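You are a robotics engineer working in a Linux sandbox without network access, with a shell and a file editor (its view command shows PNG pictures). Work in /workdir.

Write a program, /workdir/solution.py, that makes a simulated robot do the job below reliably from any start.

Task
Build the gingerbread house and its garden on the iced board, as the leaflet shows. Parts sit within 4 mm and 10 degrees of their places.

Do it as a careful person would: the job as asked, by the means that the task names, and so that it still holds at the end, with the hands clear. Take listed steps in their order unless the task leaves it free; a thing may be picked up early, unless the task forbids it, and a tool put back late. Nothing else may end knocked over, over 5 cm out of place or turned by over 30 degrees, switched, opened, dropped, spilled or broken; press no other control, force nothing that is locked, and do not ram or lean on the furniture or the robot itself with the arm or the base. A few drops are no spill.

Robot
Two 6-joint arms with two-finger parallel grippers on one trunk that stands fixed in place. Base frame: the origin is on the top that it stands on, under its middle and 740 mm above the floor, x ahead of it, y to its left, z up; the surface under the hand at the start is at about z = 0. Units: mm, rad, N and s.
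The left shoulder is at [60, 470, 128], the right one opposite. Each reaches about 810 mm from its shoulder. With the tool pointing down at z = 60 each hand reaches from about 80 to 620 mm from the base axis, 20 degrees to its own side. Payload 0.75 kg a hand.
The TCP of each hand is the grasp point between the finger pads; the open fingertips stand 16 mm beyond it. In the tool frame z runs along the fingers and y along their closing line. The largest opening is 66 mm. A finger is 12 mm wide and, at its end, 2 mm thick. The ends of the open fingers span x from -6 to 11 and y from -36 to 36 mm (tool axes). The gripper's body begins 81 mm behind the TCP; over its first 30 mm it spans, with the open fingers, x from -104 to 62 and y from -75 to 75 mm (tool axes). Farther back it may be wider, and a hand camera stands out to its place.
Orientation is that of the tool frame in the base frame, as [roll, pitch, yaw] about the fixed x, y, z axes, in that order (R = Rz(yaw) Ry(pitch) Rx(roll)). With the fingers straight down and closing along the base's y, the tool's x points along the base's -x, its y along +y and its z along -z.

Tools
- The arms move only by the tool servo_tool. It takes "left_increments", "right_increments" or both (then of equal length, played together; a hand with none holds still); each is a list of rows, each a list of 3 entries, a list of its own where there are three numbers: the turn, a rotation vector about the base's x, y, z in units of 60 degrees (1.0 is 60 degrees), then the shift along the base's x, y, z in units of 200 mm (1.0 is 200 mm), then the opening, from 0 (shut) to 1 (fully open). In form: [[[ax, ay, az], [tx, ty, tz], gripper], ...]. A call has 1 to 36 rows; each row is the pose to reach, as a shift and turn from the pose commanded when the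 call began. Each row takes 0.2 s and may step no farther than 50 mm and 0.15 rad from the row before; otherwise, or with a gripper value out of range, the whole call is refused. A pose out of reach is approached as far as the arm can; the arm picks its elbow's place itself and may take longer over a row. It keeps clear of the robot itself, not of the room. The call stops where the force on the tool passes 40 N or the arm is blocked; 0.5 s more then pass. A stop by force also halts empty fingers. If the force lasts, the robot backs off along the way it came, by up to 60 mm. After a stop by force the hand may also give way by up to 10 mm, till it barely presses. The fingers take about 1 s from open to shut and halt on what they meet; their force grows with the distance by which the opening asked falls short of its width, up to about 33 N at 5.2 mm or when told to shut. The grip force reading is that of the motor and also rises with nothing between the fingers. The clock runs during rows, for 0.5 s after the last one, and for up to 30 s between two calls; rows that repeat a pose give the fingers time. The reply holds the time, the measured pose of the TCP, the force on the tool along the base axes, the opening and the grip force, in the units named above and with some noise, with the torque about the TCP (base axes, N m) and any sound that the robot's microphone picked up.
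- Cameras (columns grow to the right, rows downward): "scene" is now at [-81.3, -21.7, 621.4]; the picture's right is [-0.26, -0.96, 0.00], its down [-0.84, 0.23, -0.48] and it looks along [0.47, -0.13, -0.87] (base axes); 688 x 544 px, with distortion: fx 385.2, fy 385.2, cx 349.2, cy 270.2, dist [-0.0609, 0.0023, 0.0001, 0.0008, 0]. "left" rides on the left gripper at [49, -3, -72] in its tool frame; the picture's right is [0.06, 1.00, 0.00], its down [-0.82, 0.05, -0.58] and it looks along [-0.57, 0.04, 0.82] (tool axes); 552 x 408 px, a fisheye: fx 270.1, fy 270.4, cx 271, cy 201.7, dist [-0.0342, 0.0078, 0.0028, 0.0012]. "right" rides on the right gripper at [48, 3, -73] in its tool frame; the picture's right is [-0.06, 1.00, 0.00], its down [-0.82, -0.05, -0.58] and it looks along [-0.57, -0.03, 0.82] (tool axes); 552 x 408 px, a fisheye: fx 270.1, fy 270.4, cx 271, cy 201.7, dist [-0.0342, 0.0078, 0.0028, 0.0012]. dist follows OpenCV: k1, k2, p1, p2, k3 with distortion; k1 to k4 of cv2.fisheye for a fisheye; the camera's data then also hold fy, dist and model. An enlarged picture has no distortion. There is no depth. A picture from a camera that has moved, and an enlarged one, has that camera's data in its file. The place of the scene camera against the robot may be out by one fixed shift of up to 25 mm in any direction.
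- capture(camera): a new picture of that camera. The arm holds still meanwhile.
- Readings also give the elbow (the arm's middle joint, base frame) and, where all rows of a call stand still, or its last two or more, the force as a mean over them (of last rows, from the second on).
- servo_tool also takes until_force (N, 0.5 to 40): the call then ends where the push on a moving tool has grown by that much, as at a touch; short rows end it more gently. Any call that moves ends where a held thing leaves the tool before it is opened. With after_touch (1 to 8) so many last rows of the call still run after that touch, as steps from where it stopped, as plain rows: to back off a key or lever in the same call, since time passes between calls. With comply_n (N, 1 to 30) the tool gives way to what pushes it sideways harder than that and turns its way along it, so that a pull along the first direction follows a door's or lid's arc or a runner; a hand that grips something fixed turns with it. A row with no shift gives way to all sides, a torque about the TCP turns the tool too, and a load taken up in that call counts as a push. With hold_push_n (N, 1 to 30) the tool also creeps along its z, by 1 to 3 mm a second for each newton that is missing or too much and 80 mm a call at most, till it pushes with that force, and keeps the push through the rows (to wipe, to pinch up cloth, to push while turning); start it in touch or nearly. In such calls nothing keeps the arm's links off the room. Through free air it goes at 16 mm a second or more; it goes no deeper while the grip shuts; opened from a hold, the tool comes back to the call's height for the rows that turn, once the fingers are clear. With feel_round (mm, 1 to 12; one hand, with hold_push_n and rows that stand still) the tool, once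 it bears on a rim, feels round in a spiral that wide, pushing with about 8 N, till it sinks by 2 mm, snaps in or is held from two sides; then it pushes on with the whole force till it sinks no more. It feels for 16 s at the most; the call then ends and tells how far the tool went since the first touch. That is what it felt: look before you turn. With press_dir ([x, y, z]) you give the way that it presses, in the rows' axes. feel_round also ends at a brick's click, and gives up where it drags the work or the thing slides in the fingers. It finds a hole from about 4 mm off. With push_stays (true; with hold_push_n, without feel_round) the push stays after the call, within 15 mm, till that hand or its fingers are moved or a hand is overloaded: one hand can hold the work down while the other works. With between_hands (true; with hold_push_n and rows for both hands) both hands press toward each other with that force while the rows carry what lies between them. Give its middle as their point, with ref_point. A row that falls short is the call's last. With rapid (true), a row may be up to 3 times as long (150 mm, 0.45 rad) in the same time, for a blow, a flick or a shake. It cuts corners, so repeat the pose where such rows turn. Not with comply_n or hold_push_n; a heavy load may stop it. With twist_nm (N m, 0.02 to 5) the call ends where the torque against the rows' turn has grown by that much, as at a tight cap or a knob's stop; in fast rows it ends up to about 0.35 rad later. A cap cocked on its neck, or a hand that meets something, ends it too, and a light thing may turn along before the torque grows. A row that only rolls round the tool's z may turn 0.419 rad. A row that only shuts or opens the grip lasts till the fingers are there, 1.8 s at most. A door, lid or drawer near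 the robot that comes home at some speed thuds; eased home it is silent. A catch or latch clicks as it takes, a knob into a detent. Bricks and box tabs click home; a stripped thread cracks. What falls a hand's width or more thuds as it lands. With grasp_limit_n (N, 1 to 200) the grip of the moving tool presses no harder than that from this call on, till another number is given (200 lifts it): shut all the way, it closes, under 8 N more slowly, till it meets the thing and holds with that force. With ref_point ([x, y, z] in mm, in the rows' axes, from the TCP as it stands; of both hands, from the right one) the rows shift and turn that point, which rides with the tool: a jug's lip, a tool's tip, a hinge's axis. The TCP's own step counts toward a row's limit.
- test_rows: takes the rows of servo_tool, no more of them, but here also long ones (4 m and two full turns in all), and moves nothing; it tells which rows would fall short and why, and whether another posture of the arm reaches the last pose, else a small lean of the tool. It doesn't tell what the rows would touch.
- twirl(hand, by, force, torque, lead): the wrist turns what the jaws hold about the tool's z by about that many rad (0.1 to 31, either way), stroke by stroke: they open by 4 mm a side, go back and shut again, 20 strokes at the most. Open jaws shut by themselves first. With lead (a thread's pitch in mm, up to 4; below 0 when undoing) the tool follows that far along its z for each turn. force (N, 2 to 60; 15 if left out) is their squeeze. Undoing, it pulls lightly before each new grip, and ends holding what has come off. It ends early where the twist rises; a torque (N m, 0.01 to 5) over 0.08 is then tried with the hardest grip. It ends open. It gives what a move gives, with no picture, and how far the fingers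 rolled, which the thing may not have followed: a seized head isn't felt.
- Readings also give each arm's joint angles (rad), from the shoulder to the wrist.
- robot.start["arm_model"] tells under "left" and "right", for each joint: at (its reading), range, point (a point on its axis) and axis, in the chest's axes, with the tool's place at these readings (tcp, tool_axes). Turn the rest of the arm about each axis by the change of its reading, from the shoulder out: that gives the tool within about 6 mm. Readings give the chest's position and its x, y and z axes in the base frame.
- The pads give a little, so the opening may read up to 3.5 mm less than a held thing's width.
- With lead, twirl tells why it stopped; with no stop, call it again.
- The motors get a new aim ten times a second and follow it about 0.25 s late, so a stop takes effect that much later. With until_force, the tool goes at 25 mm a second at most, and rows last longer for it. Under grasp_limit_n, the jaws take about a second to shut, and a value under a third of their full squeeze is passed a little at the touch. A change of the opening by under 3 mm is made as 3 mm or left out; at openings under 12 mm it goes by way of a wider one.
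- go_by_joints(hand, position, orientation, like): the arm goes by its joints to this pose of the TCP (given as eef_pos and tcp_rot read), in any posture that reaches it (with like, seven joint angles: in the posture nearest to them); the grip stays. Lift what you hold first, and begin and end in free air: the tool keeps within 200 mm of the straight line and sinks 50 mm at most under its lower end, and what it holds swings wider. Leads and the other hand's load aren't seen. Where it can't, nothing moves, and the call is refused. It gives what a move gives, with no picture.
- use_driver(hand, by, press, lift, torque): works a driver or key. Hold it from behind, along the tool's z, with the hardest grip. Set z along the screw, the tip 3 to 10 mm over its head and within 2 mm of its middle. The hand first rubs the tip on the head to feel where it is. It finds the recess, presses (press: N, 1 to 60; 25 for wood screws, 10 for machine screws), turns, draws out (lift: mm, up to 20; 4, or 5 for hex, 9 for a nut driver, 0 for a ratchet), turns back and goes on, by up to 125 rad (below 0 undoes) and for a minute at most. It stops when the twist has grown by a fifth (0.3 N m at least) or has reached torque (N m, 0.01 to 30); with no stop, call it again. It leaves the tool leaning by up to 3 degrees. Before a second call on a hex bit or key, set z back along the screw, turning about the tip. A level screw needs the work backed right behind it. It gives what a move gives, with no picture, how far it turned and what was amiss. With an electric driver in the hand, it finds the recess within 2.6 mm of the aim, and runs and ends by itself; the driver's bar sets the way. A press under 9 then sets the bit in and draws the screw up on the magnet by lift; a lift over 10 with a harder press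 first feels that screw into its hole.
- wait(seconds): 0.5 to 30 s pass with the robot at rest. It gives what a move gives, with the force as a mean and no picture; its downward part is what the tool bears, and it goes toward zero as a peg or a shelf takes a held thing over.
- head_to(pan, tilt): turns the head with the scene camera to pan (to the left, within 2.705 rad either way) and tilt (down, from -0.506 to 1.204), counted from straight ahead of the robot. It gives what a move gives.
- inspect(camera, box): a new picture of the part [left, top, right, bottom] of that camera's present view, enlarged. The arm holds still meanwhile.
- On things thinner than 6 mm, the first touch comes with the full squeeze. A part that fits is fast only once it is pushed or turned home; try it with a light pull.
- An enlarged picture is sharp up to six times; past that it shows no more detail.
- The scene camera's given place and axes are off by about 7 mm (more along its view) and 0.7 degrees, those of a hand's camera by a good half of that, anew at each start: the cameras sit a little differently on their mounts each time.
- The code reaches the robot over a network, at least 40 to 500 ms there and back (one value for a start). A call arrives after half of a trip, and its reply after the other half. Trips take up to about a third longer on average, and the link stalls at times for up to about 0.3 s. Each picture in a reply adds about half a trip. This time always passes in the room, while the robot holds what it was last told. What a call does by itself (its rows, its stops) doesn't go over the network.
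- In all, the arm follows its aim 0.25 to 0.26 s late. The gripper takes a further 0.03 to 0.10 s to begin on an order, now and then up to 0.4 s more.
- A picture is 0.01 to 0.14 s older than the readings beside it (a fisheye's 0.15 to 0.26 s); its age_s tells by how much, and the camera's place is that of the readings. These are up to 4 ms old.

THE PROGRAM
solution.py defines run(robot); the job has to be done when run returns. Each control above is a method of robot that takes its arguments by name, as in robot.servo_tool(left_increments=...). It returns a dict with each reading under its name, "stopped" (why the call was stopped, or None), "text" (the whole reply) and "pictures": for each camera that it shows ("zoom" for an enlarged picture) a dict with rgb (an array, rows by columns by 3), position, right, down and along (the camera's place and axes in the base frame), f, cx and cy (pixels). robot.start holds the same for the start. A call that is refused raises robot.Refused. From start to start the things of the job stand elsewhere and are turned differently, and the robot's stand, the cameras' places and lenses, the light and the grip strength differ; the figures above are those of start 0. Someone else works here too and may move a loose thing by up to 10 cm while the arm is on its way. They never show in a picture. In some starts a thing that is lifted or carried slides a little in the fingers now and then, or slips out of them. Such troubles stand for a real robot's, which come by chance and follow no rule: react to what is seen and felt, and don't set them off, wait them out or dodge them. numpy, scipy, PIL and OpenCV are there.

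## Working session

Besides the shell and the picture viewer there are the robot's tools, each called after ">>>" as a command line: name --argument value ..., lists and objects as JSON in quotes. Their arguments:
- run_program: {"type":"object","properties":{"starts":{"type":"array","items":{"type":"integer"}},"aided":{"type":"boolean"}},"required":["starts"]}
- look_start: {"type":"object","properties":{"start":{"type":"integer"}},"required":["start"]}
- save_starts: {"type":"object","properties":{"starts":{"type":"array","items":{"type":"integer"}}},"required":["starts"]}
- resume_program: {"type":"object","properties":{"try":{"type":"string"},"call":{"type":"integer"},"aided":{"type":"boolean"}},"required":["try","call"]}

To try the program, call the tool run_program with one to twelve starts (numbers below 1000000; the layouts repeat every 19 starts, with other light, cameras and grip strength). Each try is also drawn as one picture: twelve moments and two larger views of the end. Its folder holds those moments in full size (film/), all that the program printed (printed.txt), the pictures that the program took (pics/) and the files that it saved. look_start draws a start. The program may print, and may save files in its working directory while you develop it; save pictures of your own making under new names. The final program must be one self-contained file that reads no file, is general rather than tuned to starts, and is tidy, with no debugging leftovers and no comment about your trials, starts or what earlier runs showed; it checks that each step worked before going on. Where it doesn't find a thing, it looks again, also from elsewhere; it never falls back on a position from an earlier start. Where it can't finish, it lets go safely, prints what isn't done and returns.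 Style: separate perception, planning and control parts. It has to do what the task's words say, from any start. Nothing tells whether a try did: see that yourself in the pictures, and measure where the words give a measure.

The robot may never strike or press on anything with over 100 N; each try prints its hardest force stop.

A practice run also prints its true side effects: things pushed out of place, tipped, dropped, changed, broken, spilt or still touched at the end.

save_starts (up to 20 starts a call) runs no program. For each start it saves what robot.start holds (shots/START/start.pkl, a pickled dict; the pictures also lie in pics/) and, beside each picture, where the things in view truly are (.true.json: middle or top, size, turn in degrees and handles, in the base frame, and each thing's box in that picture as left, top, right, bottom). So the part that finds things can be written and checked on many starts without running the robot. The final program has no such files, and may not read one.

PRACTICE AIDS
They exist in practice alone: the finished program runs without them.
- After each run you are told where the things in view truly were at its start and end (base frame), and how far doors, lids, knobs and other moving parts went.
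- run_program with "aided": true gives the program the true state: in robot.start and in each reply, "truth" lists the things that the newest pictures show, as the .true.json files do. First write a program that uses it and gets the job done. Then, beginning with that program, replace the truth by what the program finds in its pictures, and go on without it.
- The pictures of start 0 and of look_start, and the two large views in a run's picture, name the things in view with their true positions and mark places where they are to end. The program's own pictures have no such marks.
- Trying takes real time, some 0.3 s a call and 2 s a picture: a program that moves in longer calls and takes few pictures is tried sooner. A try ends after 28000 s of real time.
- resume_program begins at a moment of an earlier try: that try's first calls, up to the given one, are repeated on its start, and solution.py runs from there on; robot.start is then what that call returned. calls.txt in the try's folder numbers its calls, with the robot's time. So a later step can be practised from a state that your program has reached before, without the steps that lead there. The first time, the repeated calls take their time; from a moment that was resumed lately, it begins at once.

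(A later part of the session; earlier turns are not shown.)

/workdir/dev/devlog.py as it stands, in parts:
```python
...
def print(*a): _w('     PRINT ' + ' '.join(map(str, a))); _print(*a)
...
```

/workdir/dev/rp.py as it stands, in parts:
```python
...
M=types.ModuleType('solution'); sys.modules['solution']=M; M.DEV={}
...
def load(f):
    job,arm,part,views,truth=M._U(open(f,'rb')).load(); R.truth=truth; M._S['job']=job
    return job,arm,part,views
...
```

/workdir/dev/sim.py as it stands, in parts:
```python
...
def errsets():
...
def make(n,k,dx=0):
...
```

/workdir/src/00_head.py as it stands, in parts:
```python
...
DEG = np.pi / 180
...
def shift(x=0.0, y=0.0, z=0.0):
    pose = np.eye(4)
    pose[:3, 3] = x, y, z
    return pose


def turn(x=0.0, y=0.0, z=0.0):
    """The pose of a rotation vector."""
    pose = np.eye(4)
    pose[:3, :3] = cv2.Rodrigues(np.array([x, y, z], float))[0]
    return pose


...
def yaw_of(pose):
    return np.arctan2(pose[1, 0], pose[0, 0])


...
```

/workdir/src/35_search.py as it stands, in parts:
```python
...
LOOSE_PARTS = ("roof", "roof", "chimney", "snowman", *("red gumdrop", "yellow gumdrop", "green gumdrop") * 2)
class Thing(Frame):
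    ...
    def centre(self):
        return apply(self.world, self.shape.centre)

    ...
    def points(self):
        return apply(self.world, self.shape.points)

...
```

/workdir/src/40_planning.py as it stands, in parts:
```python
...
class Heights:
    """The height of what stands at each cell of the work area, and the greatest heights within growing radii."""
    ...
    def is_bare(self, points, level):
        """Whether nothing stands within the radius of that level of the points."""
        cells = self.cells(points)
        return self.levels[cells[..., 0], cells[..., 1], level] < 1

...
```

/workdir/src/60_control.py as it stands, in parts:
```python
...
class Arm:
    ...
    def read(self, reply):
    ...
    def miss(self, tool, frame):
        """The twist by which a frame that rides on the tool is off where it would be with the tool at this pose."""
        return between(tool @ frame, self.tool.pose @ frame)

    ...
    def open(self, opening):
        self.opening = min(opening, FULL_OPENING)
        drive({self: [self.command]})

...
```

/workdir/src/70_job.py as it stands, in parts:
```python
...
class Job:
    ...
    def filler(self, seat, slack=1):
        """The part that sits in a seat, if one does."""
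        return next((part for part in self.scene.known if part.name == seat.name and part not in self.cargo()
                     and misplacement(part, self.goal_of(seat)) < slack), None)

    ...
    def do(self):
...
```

View /workdir/v/a.png

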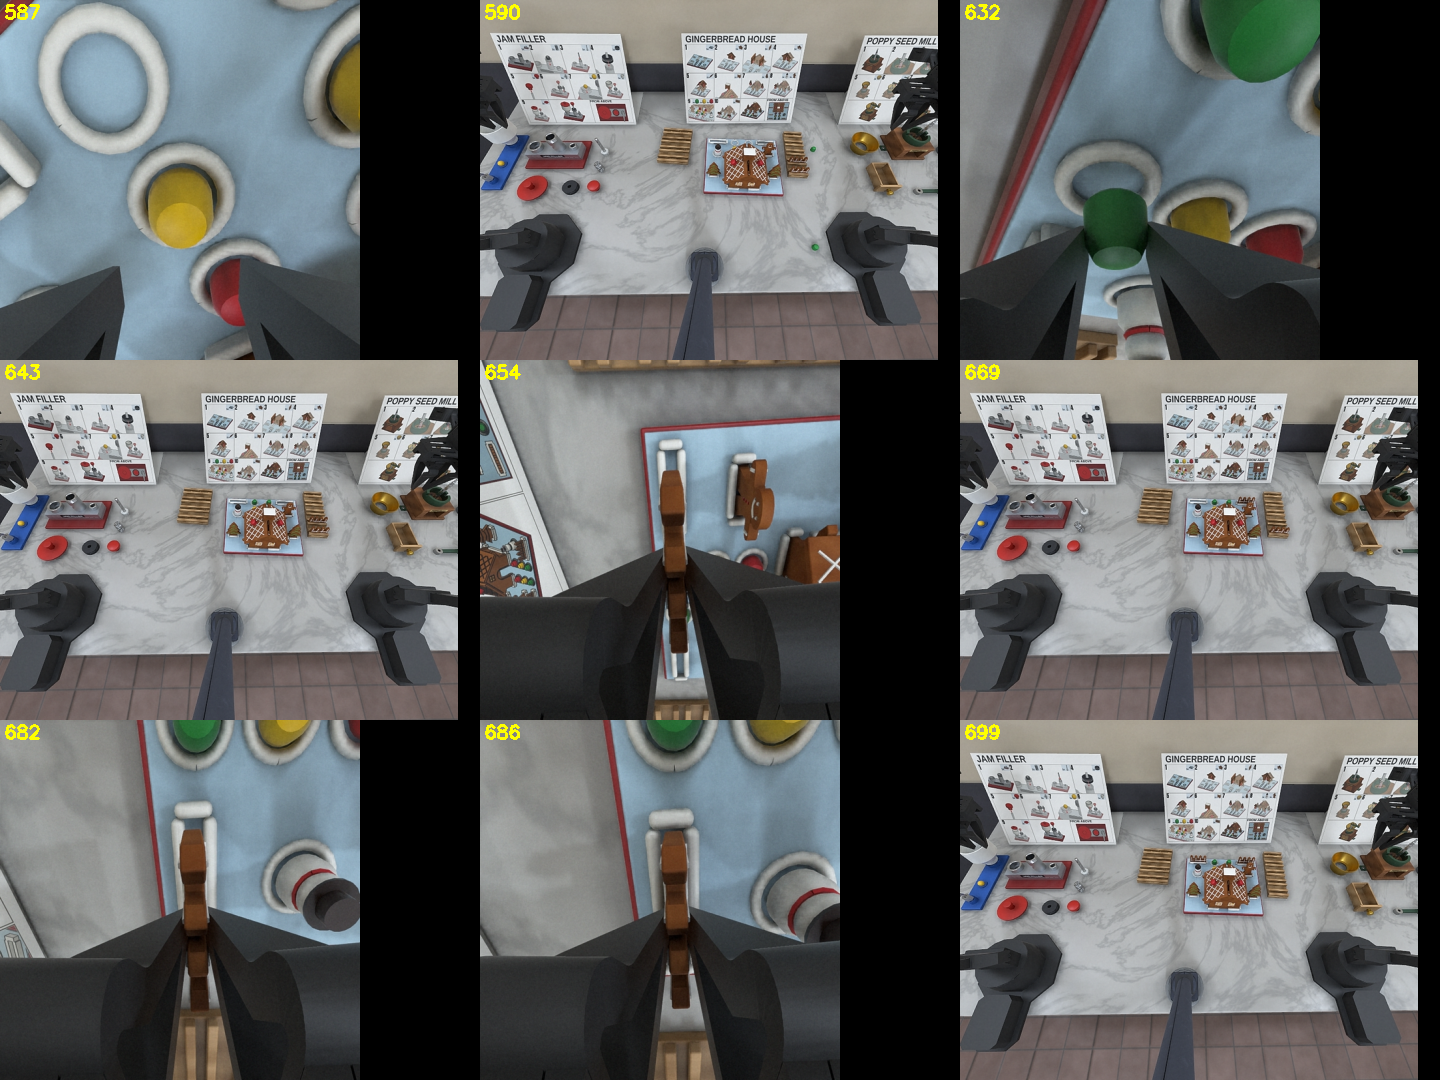

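```bash
cd /workdir; ls dev; cat dev/sim.py; nproc
```

```text
an2.py
an3.py
an4.py
armdata.pkl
armdata.py
armfit.py
armfit2.py
cal_board.py
cal_finger.py
cal_parts.py
calib.py
chim.py
chk.py
creep.py
depth.py
devlog.py
drag.py
drops.py
e040.txt
ed.py
ends.py
fake.py
fe.py
fe2.py
gum.py
handeye.pkl
hov.py
hov2.py
hyst.py
keepout.pkl
kin0.py
ld.py
lib0.py
load.py
low.py
mv.py
mv2.py
mv3.py
mv4.py
mv5.py
mv6.py
mv7.py
parked.py
probe.py
probe2.py
probe3.py
probe4.py
rect.py
rel.py
rp.py
sim.py
slides.py
slides2.py
st.py
survey.py
surveyfit.pkl
t1.py
t10.py
t11.py
t2.py
t20.py
t21.py
t22.py
t23.py
t24.py
t25.py
t26.py
t27.py
t28.py
t3.py
t30.py
t31.py
t4.py
t40.py
t41.py
t42.py
t43.py
t5.py
t6.py
t7.py
t8.py
t9.py
tr.py
trk.py
world0.py
"""Kinematic run of Job on the surveyed layouts: python sim.py [-v] [dx=..] layout[:errset] ..."""
from rp import *
import time
def errsets():
    f='/tmp/errs.pkl'
    if not os.path.exists(f):
        out=[]
        for d in sorted(glob.glob('/workdir/runs/0[12]*/state')):
            s=sorted(glob.glob(d+'/*.pkl'))
            try: job=M._U(open(s[0],'rb')).load()
            except Exception as e: continue
            e=[a.model.errors for a in job.arms]
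            if len(e[0])==18 and not any(np.abs(e[0]-o[0])[:6].max()<0.01 for o in out): out.append(e)
        pickle.dump(out,open(f,'wb'))
    return pickle.load(open(f,'rb'))
class FA(Arm):
    def read(s,reply): s.joints=s.home.copy(); s.width=66.; s.correct(np.eye(4))
    def anchor(s): pass
    command=property(lambda s:s.joints-s.friction.lag(s.joints,np.zeros(6)))
    def rest(s): pass
    def sync(s):
        s.correct(s.correction)
        for side,f in zip(SIDES,s.fingers): f.pose=shift(y=side*s.width/2)
    def follow(s,legs,pace,touching=False):
        s.joints=np.array(legs[-1][-1]); s.width=s.opening or s.width; s.sync()
    def open(s,o): s.width=s.opening=min(o,66); s.sync()
    def shut(s,f): s.width=s.opening-2*FINGER_GAP-.5 if s.opening<66 else 57; s.opening=0; s.sync()
M.Arm=FA
def _drive(orders,**k):
    assert len({len(c) for c in orders.values()})==1
    for a,c in orders.items(): a.rows(c); a.joints=c[-1]+a.friction.lag(c[-1],np.zeros(6)); a.sync()
M.drive=_drive
class FJ(Job):
    def take_stock(s):
        for arm in sorted(s.arms,key=s.check_cargo)*3:
            if np.abs(arm.joints-arm.home).max()>.05:
                try: s.travel(arm,arm.home)
                except Setback: pass
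    def sight(s,*a): return []
    def sight_board(s,*a): return []
    def locate(s,*a,**k): return True
    def wake(s): pass
class Sc(Scene):
    def confirm(s,*a,**k): pass
    def search(s,*a,**k): pass
class RB: start={}
def make(n,k,dx=0):
    things,cl=pickle.load(open(f'/tmp/scene{n}.pkl','rb')); cl=cl.astype(np.float32)
    job=FJ(RB); job.scene=Sc()
    for nm,T in things:
        t=next(t for t in job.scene.things if t.name==nm and t.lost); t.lost=False
        if t.parent is None: t.pose=T
    job.scene.board.pose=shift(dx)@job.scene.board.pose
    class N:
        def clutter(s,p): return cl.copy()
    job.clutter=Heights.of_clutter(N(),job.columns)
    E=errsets()
    for i,a in enumerate(job.arms):
        job.scene.grippers+=[a.hand,*a.fingers]
        a.eye=types.SimpleNamespace(frame=Frame(shift(49,0,-72)@turn(y=-.61)@turn(z=np.pi/2),parent=a.hand))
        if k: a.model.errors=E[(k-1)%len(E)][i].copy(); a.model.errors[12:14]=0
        a.sync(); a.tool.doubt=np.eye(6)
    job.head=types.SimpleNamespace(frame=Frame(shift(-78,-20,621)))
    return job
if __name__=='__main__':
    dx=0
    for spec in sys.argv[1:]:
        if spec.startswith('dx='): dx=float(spec[3:]); continue
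        n,_,k=spec.partition(':'); job=make(int(n),int(k or 0),dx); out=[]; t0=time.time()
        ab=lambda l:''.join(w[0] for w in l.split())
        def log(tag,*a,**kw):
            if tag=='plan' and (a[2]!='seat' or a[3]>1.8): out.append('%s:%s%s%.1f'%(ab(a[0]),a[1][0].upper(),a[2][0] if a[2]!='seat' else '',a[3]))
            if tag=='slide': out.append('slide(%.1f %s)'%a[:2])
        M.LOG=log; M.print=lambda s: out.append('['+ab(s.split(':')[0])+' '+s.split(':')[1][-12:]+']')
        job.do(); miss=[s for s in job.seats if not job.filler(s)]
        o=[x for i,x in enumerate(out) if i==0 or x!=out[i-1]]
        print(spec,'x%.0f'%job.scene.board.pose[0,3],'%.0fs'%(time.time()-t0),' '.join(o),'MISSING %d'%len(miss) if miss else '',flush=True)
2
```

```bash
cd /workdir/dev; cat rp.py; ls /tmp/scene*.pkl | wc -l; python - <<'EOF'
from rp import *
for n in range(19):
    things,cl=pickle.load(open(f'/tmp/scene{n}.pkl','rb'))
    f=lambda T:'(%d,%d,%d)'%(T[0,3],T[1,3],yaw_of(T)/DEG)
    g=lambda T:'(%d,%d)'%(T[0,3],T[1,3])
    print(n,' '.join(nm[0]+f(T) for nm,T in things if nm in('board','house rack','garden rack')),' '.join(nm[0]+g(T) for nm,T in things if nm in LOOSE_PARTS))
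EOF
```

```text
"""replay locate on saved shots: python dev/rp.py mode run[:n,n] ..."""
import sys, glob, os, types, pickle
src=''.join(open(f).read() for f in sorted(glob.glob('/workdir/src/[0-9]*.py')))+open('/workdir/dev/devlog.py').read()
M=types.ModuleType('solution'); sys.modules['solution']=M; M.DEV={}
exec(compile(src,'solution','exec'),M.__dict__); globals().update({k:v for k,v in M.__dict__.items() if not k.startswith('__') and k!='print'})
last={}
def LOG(tag,*a,fit=None,**k):
    last[tag.strip()]=(a,fit)
M.LOG=LOG
class R: truth=[]
M._S['robot']=R
def load(f):
    job,arm,part,views,truth=M._U(open(f,'rb')).load(); R.truth=truth; M._S['job']=job
    return job,arm,part,views
def shots(specs):
    for s in specs:
        run,_,ns=s.partition(':')
        for d in sorted(glob.glob('/workdir/runs/'+run)):
            for f in ([f'{d}/shots/{int(n):03d}.pkl' for n in ns.split(',')] if ns else sorted(glob.glob(d+'/shots/*.pkl'))):
                yield os.path.basename(d).replace('start','')+':'+f[-7:-4],f
def mont(ims,sc=0.75):
    ims=[cv2.resize(im,None,fx=sc,fy=sc,interpolation=cv2.INTER_AREA) for im in ims]; rows=[[]]
    for im in ims:
        if sum(i.shape[1] for i in rows[-1])+im.shape[1]>1560 and rows[-1]: rows.append([])
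        rows[-1].append(im)
    rows=[np.hstack(r) for r in rows]; W=max(r.shape[1] for r in rows)
    cv2.imwrite('/workdir/v/a.png',np.vstack([np.pad(r,((0,0),(0,W-r.shape[1]),(0,0))) for r in rows]))
def pic(fit,name):
    im=np.hstack([M._draw(fit,v) for v,_ in fit.sights]); cv2.putText(im,name,(4,22),0,.8,(0,255,255),2); return im
U=np.repeat([1,DEG],3)
if __name__=='__main__':
    mode=sys.argv[1]; ims=[]; shares=[]
    for name,f in shots(sys.argv[2:]):
        job,arm,part,views=load(f); held=part.parent in [a.tool for a in job.arms]; p0=part.pose.copy()
        seen=job.locate(arm,part,views); fit=last['locate'][1]
        sup=[fit.support(part,v) for v in views]; dep=last['locate'][0][2]
        shares.append([m/max(s,1) if s>=20 else np.nan for m,s in sup]+[np.nan]*(2-len(sup)))
        odd=seen is not True or np.abs(dep[:3]).max()>2.2 or np.nanmin(shares[-1])<0.65
        if mode!='odd' or odd: print(name,part.name,'held' if held else 'rest',seen,dep,last.pop('seek',[['']])[0][0],' '.join('%d/%d'%s for s in sup),M._true(part))
        if mode=='pic': ims.append(pic(fit,name))
    print('n',len(shares),'quantiles',np.nanpercentile(shares,[2,10,50],axis=0).T.round(2).tolist())
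    if ims: mont(ims)
19
0 b(341,-131,87) h(428,110,-94) g(390,-328,-94) r(262,95) r(193,260) c(96,31) s(138,-250) r(178,-82) y(256,-296) g(55,-323) r(211,-532) y(477,-500) g(411,-403)
1 b(398,-47,-89) h(421,190,-77) g(390,-242,-88) r(180,313) r(190,-132) c(120,200) s(266,-324) r(214,50) y(98,-262) g(204,-396) r(137,-349) y(197,-340) g(474,-392)
2 b(194,-144,-93) h(400,77,-84) g(417,-347,-96) r(77,129) r(412,236) c(292,257) s(436,-206) r(181,-318) y(351,-172) g(24,-303) r(422,-58) y(241,-436) g(282,-477)
3 b(390,-44,-89) h(428,232,-97) g(420,-269,-88) r(198,347) r(375,380) s(219,-222) r(152,-85) y(105,-275) g(150,-161) r(199,-392) y(296,-207) g(212,-152)
4 b(357,-37,-89) h(428,234,-76) g(418,-234,-89) r(127,111) r(135,300) c(295,198) s(151,-325) r(389,-391) y(206,95) g(236,-205) r(426,-330) y(507,-130) g(277,-207)
5 b(390,-83,-87) h(425,149,-81) g(389,-285,-92) r(149,84) r(380,317) c(275,141) s(308,-381) r(199,-24) y(298,-459) g(358,-390) r(226,-73) y(258,-269) g(577,-353)
6 b(376,-37,-86) h(390,234,-100) g(418,-235,-89) r(124,68) r(222,318) c(477,357) s(153,-144) r(212,-107) y(165,-30) g(587,-311) r(134,-316) y(211,-307) g(440,-300)
7 b(368,20,-93) h(353,274,-73) g(364,-212,-94) r(129,96) r(75,247) c(266,457) s(113,-42) r(217,-130) y(558,-307) g(220,3) r(331,-338) y(555,-239) g(289,-378)
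8 b(368,-36,-91) h(421,214,-82) g(352,-242,-89) r(240,166) r(198,359) c(390,368) s(399,-379) r(207,59) y(325,-374) g(139,-92) r(177,-113) y(211,-60) g(328,-317)
9 b(208,-46,-90) h(430,224,-97) g(418,-234,-89) r(240,159) r(255,323) c(448,369) s(431,-24) r(286,-302) y(350,-355) g(222,-221) r(354,25) y(384,-21) g(498,-382)
10 b(405,-32,-89) h(381,199,-88) g(386,-246,-89) r(174,-22) r(114,238) c(239,184) s(205,-390) r(259,-194) y(163,-215) g(178,-308) r(354,-376) y(329,-310) g(399,-329)
11 b(382,61,-90) h(336,306,-111) g(401,-129,-91) r(151,190) r(456,465) c(491,298) s(323,-220) r(231,-91) y(275,-212) g(189,-84) r(487,-288) y(202,-163) g(146,-280)
12 b(392,-49,-90) h(397,197,-99) g(386,-233,-90) r(144,64) r(215,294) c(396,392) s(414,-300) r(226,-96) y(143,-165) g(191,-143) r(126,-310) y(178,-54) g(516,-323)
13 b(372,69,-90) h(375,301,-92) g(418,-135,-90) r(240,456) r(88,149) c(496,427) s(592,-213) r(166,49) y(361,-295) g(178,-88) r(213,-30) y(472,-195) g(366,-235)
14 b(312,-98,-87) h(389,142,-83) g(368,-285,-90) r(198,306) r(204,157) c(344,245) s(219,-350) r(108,-20) y(115,-136) g(55,-293) y(340,-436) g(415,-430)
15 b(387,-86,-84) h(380,164,-85) g(402,-322,-90) r(139,261) r(127,24) c(350,295) s(548,-362) r(165,-159) y(216,-137) g(258,-370) r(475,-450) y(131,-319) g(373,-409)
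16 b(369,-85,-90) h(439,164,-94) g(402,-300,-92) r(171,34) r(238,290) c(643,180) s(184,-183) r(188,-74) y(262,-288) g(486,-391) r(278,-332) y(203,-271) g(370,-407)
17 b(365,-23,-90) h(441,226,-91) g(416,-255,-82) r(167,203) r(212,350) c(412,393) s(201,-113) r(58,-214) y(202,-290) g(128,-211) r(358,-341) y(204,65) g(310,-367)
18 b(364,-38,-90) h(405,221,-87) g(396,-242,-91) r(261,358) r(93,118) s(129,-270) r(200,-42) y(114,-228) g(140,-331) r(208,-181) y(423,-350) g(382,-340)
```

```bash
cd /workdir/dev; cat > sim2.py <<'EOF'
"""Kinematic run on made-up layouts: sim2.py layout:errset:boardx:boardyaw:dy:seed ..."""
import sim
from sim import *
import multiprocessing as mp
def variant(n,k,bx,yaw,dy,seed):
    job=make(n,k); rng=np.random.default_rng(seed); sc=job.scene; b=sc.board
    b.pose=shift(bx or b.pose[0,3],b.pose[1,3])@turn(z=yaw*DEG)
    for t in sc.known:
        if t.parent is None: t.pose=shift(y=dy)@t.pose
    job.clutter=np.roll(job.clutter,int(dy/Heights.CELL),1)
    loose=[t for t in sc.known if t.name in LOOSE_PARTS]
    fixed=[t for t in sc.known if t not in loose]; done=[]
    for t in loose:
        H=Heights(job.clutter,job.columns+fixed+done)
        def ok(): return H.is_bare(np.r_[t.points,t.centre[None]],-1).all() and H.is_bare(t.points[:,None]+np.array([(8,0,0),(-8,0,0),(0,8,0),(0,-8,0)]),-1).all()
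        if seed or not ok():
            for i in range(3000):
                left=t.name in('roof','chimney')
                x=rng.uniform(60,600); y=b.pose[1,3]+(rng.uniform(-60,450) if left else rng.uniform(-400,120))
                t.pose=shift(x,y)@turn(z=rng.uniform(0,6.28))
                if ok() and min(np.hypot(x-60,y-470),np.hypot(x-60,y+470))>165 and np.hypot(x,y)>105 and np.hypot(x,y)<680: break
        done.append(t)
    return job
def one(spec):
    n,k,bx,yaw,dy,seed=map(int,spec.split(':')); job=variant(n,k,bx,yaw,dy,seed); out=[]; t0=time.time()
    ab=lambda l:''.join(w[0] for w in l.split())
    def log(tag,*a,**kw):
        if tag=='plan' and (a[3]>3.5 or a[2]=='seat' and a[3]>1.8): out.append('%s:%s%s%.1f'%(ab(a[0]),a[1][0].upper(),a[2][0] if a[2]!='seat' else '',a[3]))
        if tag=='slide': out.append('slide(%.1f %s)'%a[:2])
    M.LOG=log; M.print=lambda s: out.append('['+ab(s.split(':')[0])+' '+s.split(':')[1][-12:]+']')
    x0=job.scene.board.pose[0,3]; job.do(); miss=[s for s in job.seats if not job.filler(s)]
    o=[x for i,x in enumerate(out) if i==0 or x!=out[i-1]]
    rest=' '.join('%s(%d,%d)'%(t.name[:3],*t.centre[:2]) for t in job.scene.known if miss and t.name==miss[0].name)
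    print(spec,'x%.0f>%.0f'%(x0,job.scene.board.pose[0,3]),'%.0fs'%(time.time()-t0),' '.join(o),'MISSING %d %s'%(len(miss),rest) if miss else '',flush=True)
if __name__=='__main__':
    errsets()
    with mp.Pool(2) as p: p.map(one,sys.argv[1:],1)
EOF
export OMP_NUM_THREADS=1 OPENBLAS_NUM_THREADS=1; time python sim2.py 7:1:200:90:0:0 2:2:195:88:0:0 9:3:250:92:0:0 3:4:400:90:0:0 10:5:300:90:0:0 13:6:370:93:0:0 18:7:360:0:0:0 17:8:360:180:0:0 6:9:260:-90:0:0 13:10:200:-90:0:0 11:11:230:-88:0:0 15:12:280:-90:0:0
```

```text
7:1:200:90:0:0 x200>200 3s [wg rought there] MISSING 19 win(413,292)
2:2:195:88:0:0 x195>195 3s [wg rought there] MISSING 19 win(463,83)
9:3:250:92:0:0 x250>250 23s  
3:4:400:90:0:0 x400>320 30s slide(0.4 right) w:R2.3 [c s to be seen] [b 't be pushed] MISSING 13 
10:5:300:90:0:0 x300>300 19s  
13:6:370:93:0:0 x370>370 24s rg:L3.0 gg:R2.0 
18:7:360:0:0:0 x360>360 23s w:R2.9 [c s to be seen] MISSING 13 
17:8:360:180:0:0 x360>360 21s m:R2.3 f:R2.1 
6:9:260:-90:0:0 x260>285 20s slide(0.4 right) slide(0.0 left) slide(0.0 right) 
13:10:200:-90:0:0 x200>225 23s slide(0.3 left) slide(0.0 left) slide(0.0 right) 
11:11:230:-88:0:0 x230>255 27s slide(0.4 left) t:L3.0 slide(0.0 left) slide(0.0 right) 
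15:12:280:-90:0:0 x280>320 18s slide(0.4 right) 
real	2m6.531s
user	3m55.494s
sys	0m9.407s
```

```bash
cd /workdir/dev; python - <<'EOF'
s=open('sim2.py').read()
s=s.replace("    loose=[t for t in sc.known","    for t in sc.things:\n        if t.lost and t.name in LOOSE_PARTS: t.lost=False; t.pose=shift(60,470)\n    loose=[t for t in sc.known")
open('sim2.py','w').write(s)
EOF
export OMP_NUM_THREADS=1 OPENBLAS_NUM_THREADS=1; time python sim2.py 1:1:398:90:0:0 3:2:390:91:0:0 4:3:357:91:0:0 5:4:390:93:0:0 6:5:376:94:0:0 7:6:368:87:0:0 8:7:368:89:0:0 10:8:405:91:0:0 11:9:382:90:0:0 12:10:392:90:0:0 13:11:372:90:0:0 14:12:312:93:0:0 15:13:387:96:0:0 16:14:369:90:0:0 17:15:365:90:0:0 18:16:364:90:0:0 0:17:341:87:0:0 0:18:380:87:0:0 2:19:230:87:0:0 9:20:215:90:0:0
```

```text
1:1:398:90:0:0 x398>298 27s slide(0.4 right) [b 't be pushed] 
3:2:390:91:0:0 x390>310 28s slide(0.4 right) w:R2.2 rg:R2.2 [b 't be pushed] 
4:3:357:91:0:0 x357>297 21s slide(0.5 right) [b 't be pushed] 
5:4:390:93:0:0 x390>330 25s slide(0.4 right) w:R1.9 [b 't be pushed] 
6:5:376:94:0:0 x376>316 28s slide(0.4 right) [b 't be pushed] 
7:6:368:87:0:0 x368>308 25s slide(0.5 left) rg:R2.0 [b 't be pushed] 
8:7:368:89:0:0 x368>288 26s slide(0.5 right) [b 't be pushed] 
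10:8:405:91:0:0 x405>285 25s slide(0.5 right) [b 't be pushed] 
11:9:382:90:0:0 x382>382 22s rg:L3.0 gg:L1.8 f:L2.0 
12:10:392:90:0:0 x392>332 27s slide(0.4 right) [b 't be pushed] 
13:11:372:90:0:0 x372>372 20s rg:L2.0 gg:R2.3 
14:12:312:93:0:0 x312>312 17s  
16:14:369:90:0:0 x369>369 19s rg:Rt4.6 
15:13:387:96:0:0 x387>327 25s slide(0.4 right) [b 't be pushed] 
17:15:365:90:0:0 x365>305 22s slide(0.5 right) [b 't be pushed] 
18:16:364:90:0:0 x364>304 22s slide(0.3 right) [rgg rought there] [b 't be pushed] MISSING 3 gre(396,-64) gre(105,-5)
0:17:341:87:0:0 x341>341 18s rg:R2.1 
0:18:380:87:0:0 x380>380 19s rg:R9.4 
2:19:230:87:0:0 x230>230 18s gg:R2.2 
9:20:215:90:0:0 x215>215 23s wg:Lh4.1 [wg  no free way] wg:Lh4.1 [wg  no free way] wg:Lh4.6 wg:R2.6 t:Rh3.5 
real	4m5.640s
user	7m31.270s
sys	0m24.313s
```

```bash
cd /workdir/dev; python - <<'EOF'
s=open('sim2.py').read()
s=s.replace("    x0=job.scene.board.pose[0,3];","    if os.environ.get('NOPUSH'): job.advance=lambda:0\n    x0=job.scene.board.pose[0,3];")
open('sim2.py','w').write(s)
EOF
export OMP_NUM_THREADS=1 OPENBLAS_NUM_THREADS=1; L=""; k=0; for yaw in 90 0 180; do for x in 200 240 300 370 400; do for n in 9 2 13; do k=$((k+1)); L="$L $n:$k:$x:$yaw:0:0"; done; done; done; time NOPUSH=1 timeout 570 python sim2.py $L | cut -c1-200
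```

```text
9:1:200:90:0:0 x200>200 2s [wg rought there] MISSING 19 win(492,216)
13:3:200:90:0:0 x200>200 2s [wg rought there] MISSING 19 win(438,298)
2:2:200:90:0:0 x200>200 11s wg:R2.8 [rt rought there] MISSING 11 tre(150,-245) tre(501,-356)
9:4:240:90:0:0 x240>240 23s wg:L3.3 
2:5:240:90:0:0 x240>240 17s gg:R2.4 [rgg rought there] MISSING 3 gre(332,-170) gre(81,-163)
9:7:300:90:0:0 x300>300 15s w:R1.9 [rrg rought there] MISSING 7 red(326,-72) red(105,-13)
13:6:240:90:0:0 x240>240 21s  
2:8:300:90:0:0 x300>300 10s [s rought there] MISSING 10 sno(105,-111)
13:9:300:90:0:0 x300>300 20s  
9:10:370:90:0:0 x370>370 20s [lrg rought there] MISSING 8 red(286,-302) red(105,-13)
2:11:370:90:0:0 x370>370 18s gg:R2.4 
13:12:370:90:0:0 x370>370 21s rg:L1.9 gg:R2.3 
9:13:400:90:0:0 x400>400 22s w:Lh5.2 t:R2.1 [lrg rought there] MISSING 8 red(286,-302) red(105,-13)
2:14:400:90:0:0 x400>400 17s  
9:16:200:0:0:0 x200>200 11s r:L10.4 [lt rought there] MISSING 12 tre(460,-235) tre(502,-235)
13:15:400:90:0:0 x400>400 16s [lrg rought there] MISSING 8 red(166,49) red(213,-30)
13:18:200:0:0:0 x200>200 9s [lt rought there] MISSING 12 tre(460,-135) tre(502,-135)
2:17:200:0:0:0 x200>200 12s [lt rought there] MISSING 12 tre(459,-351) tre(501,-356)
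9:19:240:0:0:0 x240>240 10s w:L2.0 [lt rought there] MISSING 12 tre(460,-235) tre(502,-235)
2:20:240:0:0:0 x240>240 19s  
13:21:240:0:0:0 x240>240 19s t:Rh5.6 
9:22:300:0:0:0 x300>300 16s w:R2.8 
2:23:300:0:0:0 x300>300 15s  
9:25:370:0:0:0 x370>370 11s [rt rought there] MISSING 11 tre(269,3) tre(502,-235)
13:24:300:0:0:0 x300>300 19s t:Rh5.1 
2:26:370:0:0:0 x370>370 16s  
13:27:370:0:0:0 x370>370 19s t:Rh3.7 t:Rh5.1 
9:28:400:0:0:0 x400>400 11s [rt rought there] MISSING 11 tre(299,3) tre(502,-235)
2:29:400:0:0:0 x400>400 16s  
13:30:400:0:0:0 x400>400 21s t:Rh6.0 t:L2.4 
9:31:200:180:0:0 x200>200 13s w:L2.8 [rt rought there] MISSING 11 tre(301,-96) tre(502,-235)
13:33:200:180:0:0 x200>200 9s [rr rought there] MISSING 14 roo(239,19) roo(99,264)
2:32:200:180:0:0 x200>200 20s w:Lh4.1 gg:R10.3 
9:34:240:180:0:0 x240>240 22s  
2:35:240:180:0:0 x240>240 19s gg:R2.1 
13:36:240:180:0:0 x240>240 9s r:L1.9 [rt rought there] MISSING 11 tre(341,19) tre(502,-135)
2:38:300:180:0:0 x300>300 18s gg:R1.8 
9:37:300:180:0:0 x300>300 21s gg:R2.2 
9:40:370:180:0:0 x370>370 21s  
13:39:300:180:0:0 x300>300 28s t:Rh4.8 s:R2.5 m:Rh3.6 rg:L2.8 f:Rh3.5 f:R3.2 
13:42:370:180:0:0 x370>370 9s [lt rought there] MISSING 12 tre(460,-135) tre(502,-135)
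2:41:370:180:0:0 x370>370 18s  
2:44:400:180:0:0 x400>400 17s  
9:43:400:180:0:0 x400>400 21s m:R2.4 
13:45:400:180:0:0 x400>400 8s [lt rought there] MISSING 12 tre(460,-135) tre(502,-135)
real	6m22.707s
user	11m53.475s
sys	0m33.904s
```

```bash
cd /workdir/dev; python - <<'EOF'
s=open('sim2.py').read()
s=s.replace("b.pose=shift(bx or b.pose[0,3],b.pose[1,3])@turn(z=yaw*DEG)","b.pose=shift(bx or b.pose[0,3],b.pose[1,3])@turn(z=yaw*DEG if yaw!=999 else yaw_of(b.pose))")
open('sim2.py','w').write(s)
EOF
export OMP_NUM_THREADS=1 OPENBLAS_NUM_THREADS=1; L=""; k=0; for r in 1 2 3; do for n in $(seq 0 18); do k=$((k+1)); L="$L $n:$k:0:999:0:$k"; done; done; time timeout 575 python sim2.py $L | cut -c1-200 | grep -v "s *$"
```

```text
1:2:0:999:0:2 x398>398 22s w:L2.5 
3:4:0:999:0:4 x391>391 22s w:L2.7 
2:3:0:999:0:3 x194>219 30s slide(0.4 right) slide(0.2 left) slide(0.0 right) 
6:7:0:999:0:7 x376>376 21s w:L2.0 
7:8:0:999:0:8 x369>369 21s t:Rh3.5 
9:10:0:999:0:10 x209>234 30s slide(0.4 right) slide(0.0 left) slide(0.0 right) 
11:12:0:999:0:12 x383>383 19s m:L2.5 
1:21:0:999:0:21 x398>398 17s w:L2.5 
2:22:0:999:0:22 x194>219 25s slide(0.4 right) slide(0.2 left) slide(0.0 right) 
3:23:0:999:0:23 x391>391 20s w:L2.4 
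6:26:0:999:0:26 x376>376 19s w:L2.0 
7:27:0:999:0:27 x369>369 19s t:Rh3.5 
9:29:0:999:0:29 x209>234 29s slide(0.4 right) slide(0.0 left) slide(0.0 right) 
11:31:0:999:0:31 x383>383 17s m:L2.5 
1:40:0:999:0:40 x398>398 19s w:L2.5 
2:41:0:999:0:41 x194>219 26s slide(0.4 right) slide(0.6 left) slide(0.0 right) 
3:42:0:999:0:42 x391>391 19s w:L2.5 
6:45:0:999:0:45 x376>376 19s w:R2.1 
7:46:0:999:0:46 x369>369 19s t:Rh3.5 
9:48:0:999:0:48 x209>234 28s slide(0.4 right) slide(0.0 left) slide(0.0 right) 
11:50:0:999:0:50 x383>383 18s m:L2.5 
real	9m35.016s
user	0m0.433s
sys	0m0.037s
```

```bash
cd /workdir; grep -n "is_low\|preview\|board_handles\|advanced\|\.advance\b" src/*.py; python - <<'EOF'
exec(open('/workdir/dev/ed.py').read())
print(open('/workdir/dev/ed.py').read())
EOF
```

```text
src/40_planning.py:46:def is_low(name):
src/40_planning.py:155:def board_handles(forward):
src/70_job.py:22:        self.head, self.clutter, self.advanced = None, np.zeros(Heights.SIZE, np.float32), 0
src/70_job.py:364:    def preview(self, distance):
src/70_job.py:367:        return [board] + [Thing(seat.name, seat.pose, board) for seat in self.seats if not is_low(seat.name)]
src/70_job.py:371:        planned = self.preview(distance)
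src/70_job.py:375:                   for seat in self.seats if is_low(seat.name))
src/70_job.py:397:            self.stow(ahead[0], self.preview(distance) + self.preview(distance + 60)[:1])
src/70_job.py:416:        board, (pushes, lead), plans = self.scene.board, board_handles(distance > 0), []
src/70_job.py:427:        board.pose, board.showing, self.advanced = motion @ board.pose, np.inf, self.advanced + distance
src/70_job.py:509:            if not self.scene.board.lost and (distance := self.advance()):
src/70_job.py:515:        if self.advanced > 40:
src/70_job.py:516:            self.attempt("board", self.push_board, 25 - self.advanced)
def sub(f,a,b,n=1):
    f='/workdir/'+f; s=open(f).read(); assert s.count(a)>=1,(f,a); assert n==0 or s.count(a)==n,(f,a,s.count(a)); open(f,'w').write(s.replace(a,b))
def cut(f,a,b,new):
    f='/workdir/'+f; s=open(f).read(); i=s.index(a); j=s.index(b,i) if b else len(s); open(f,'w').write(s[:i]+new+s[j:])
H,SH,KI,VI,SE,PL,EY,CO,JO=('src/%s.py'%n for n in '00_head 10_shapes 20_kinematics 30_vision 35_search 40_planning 55_eye 60_control 70_job'.split())
```

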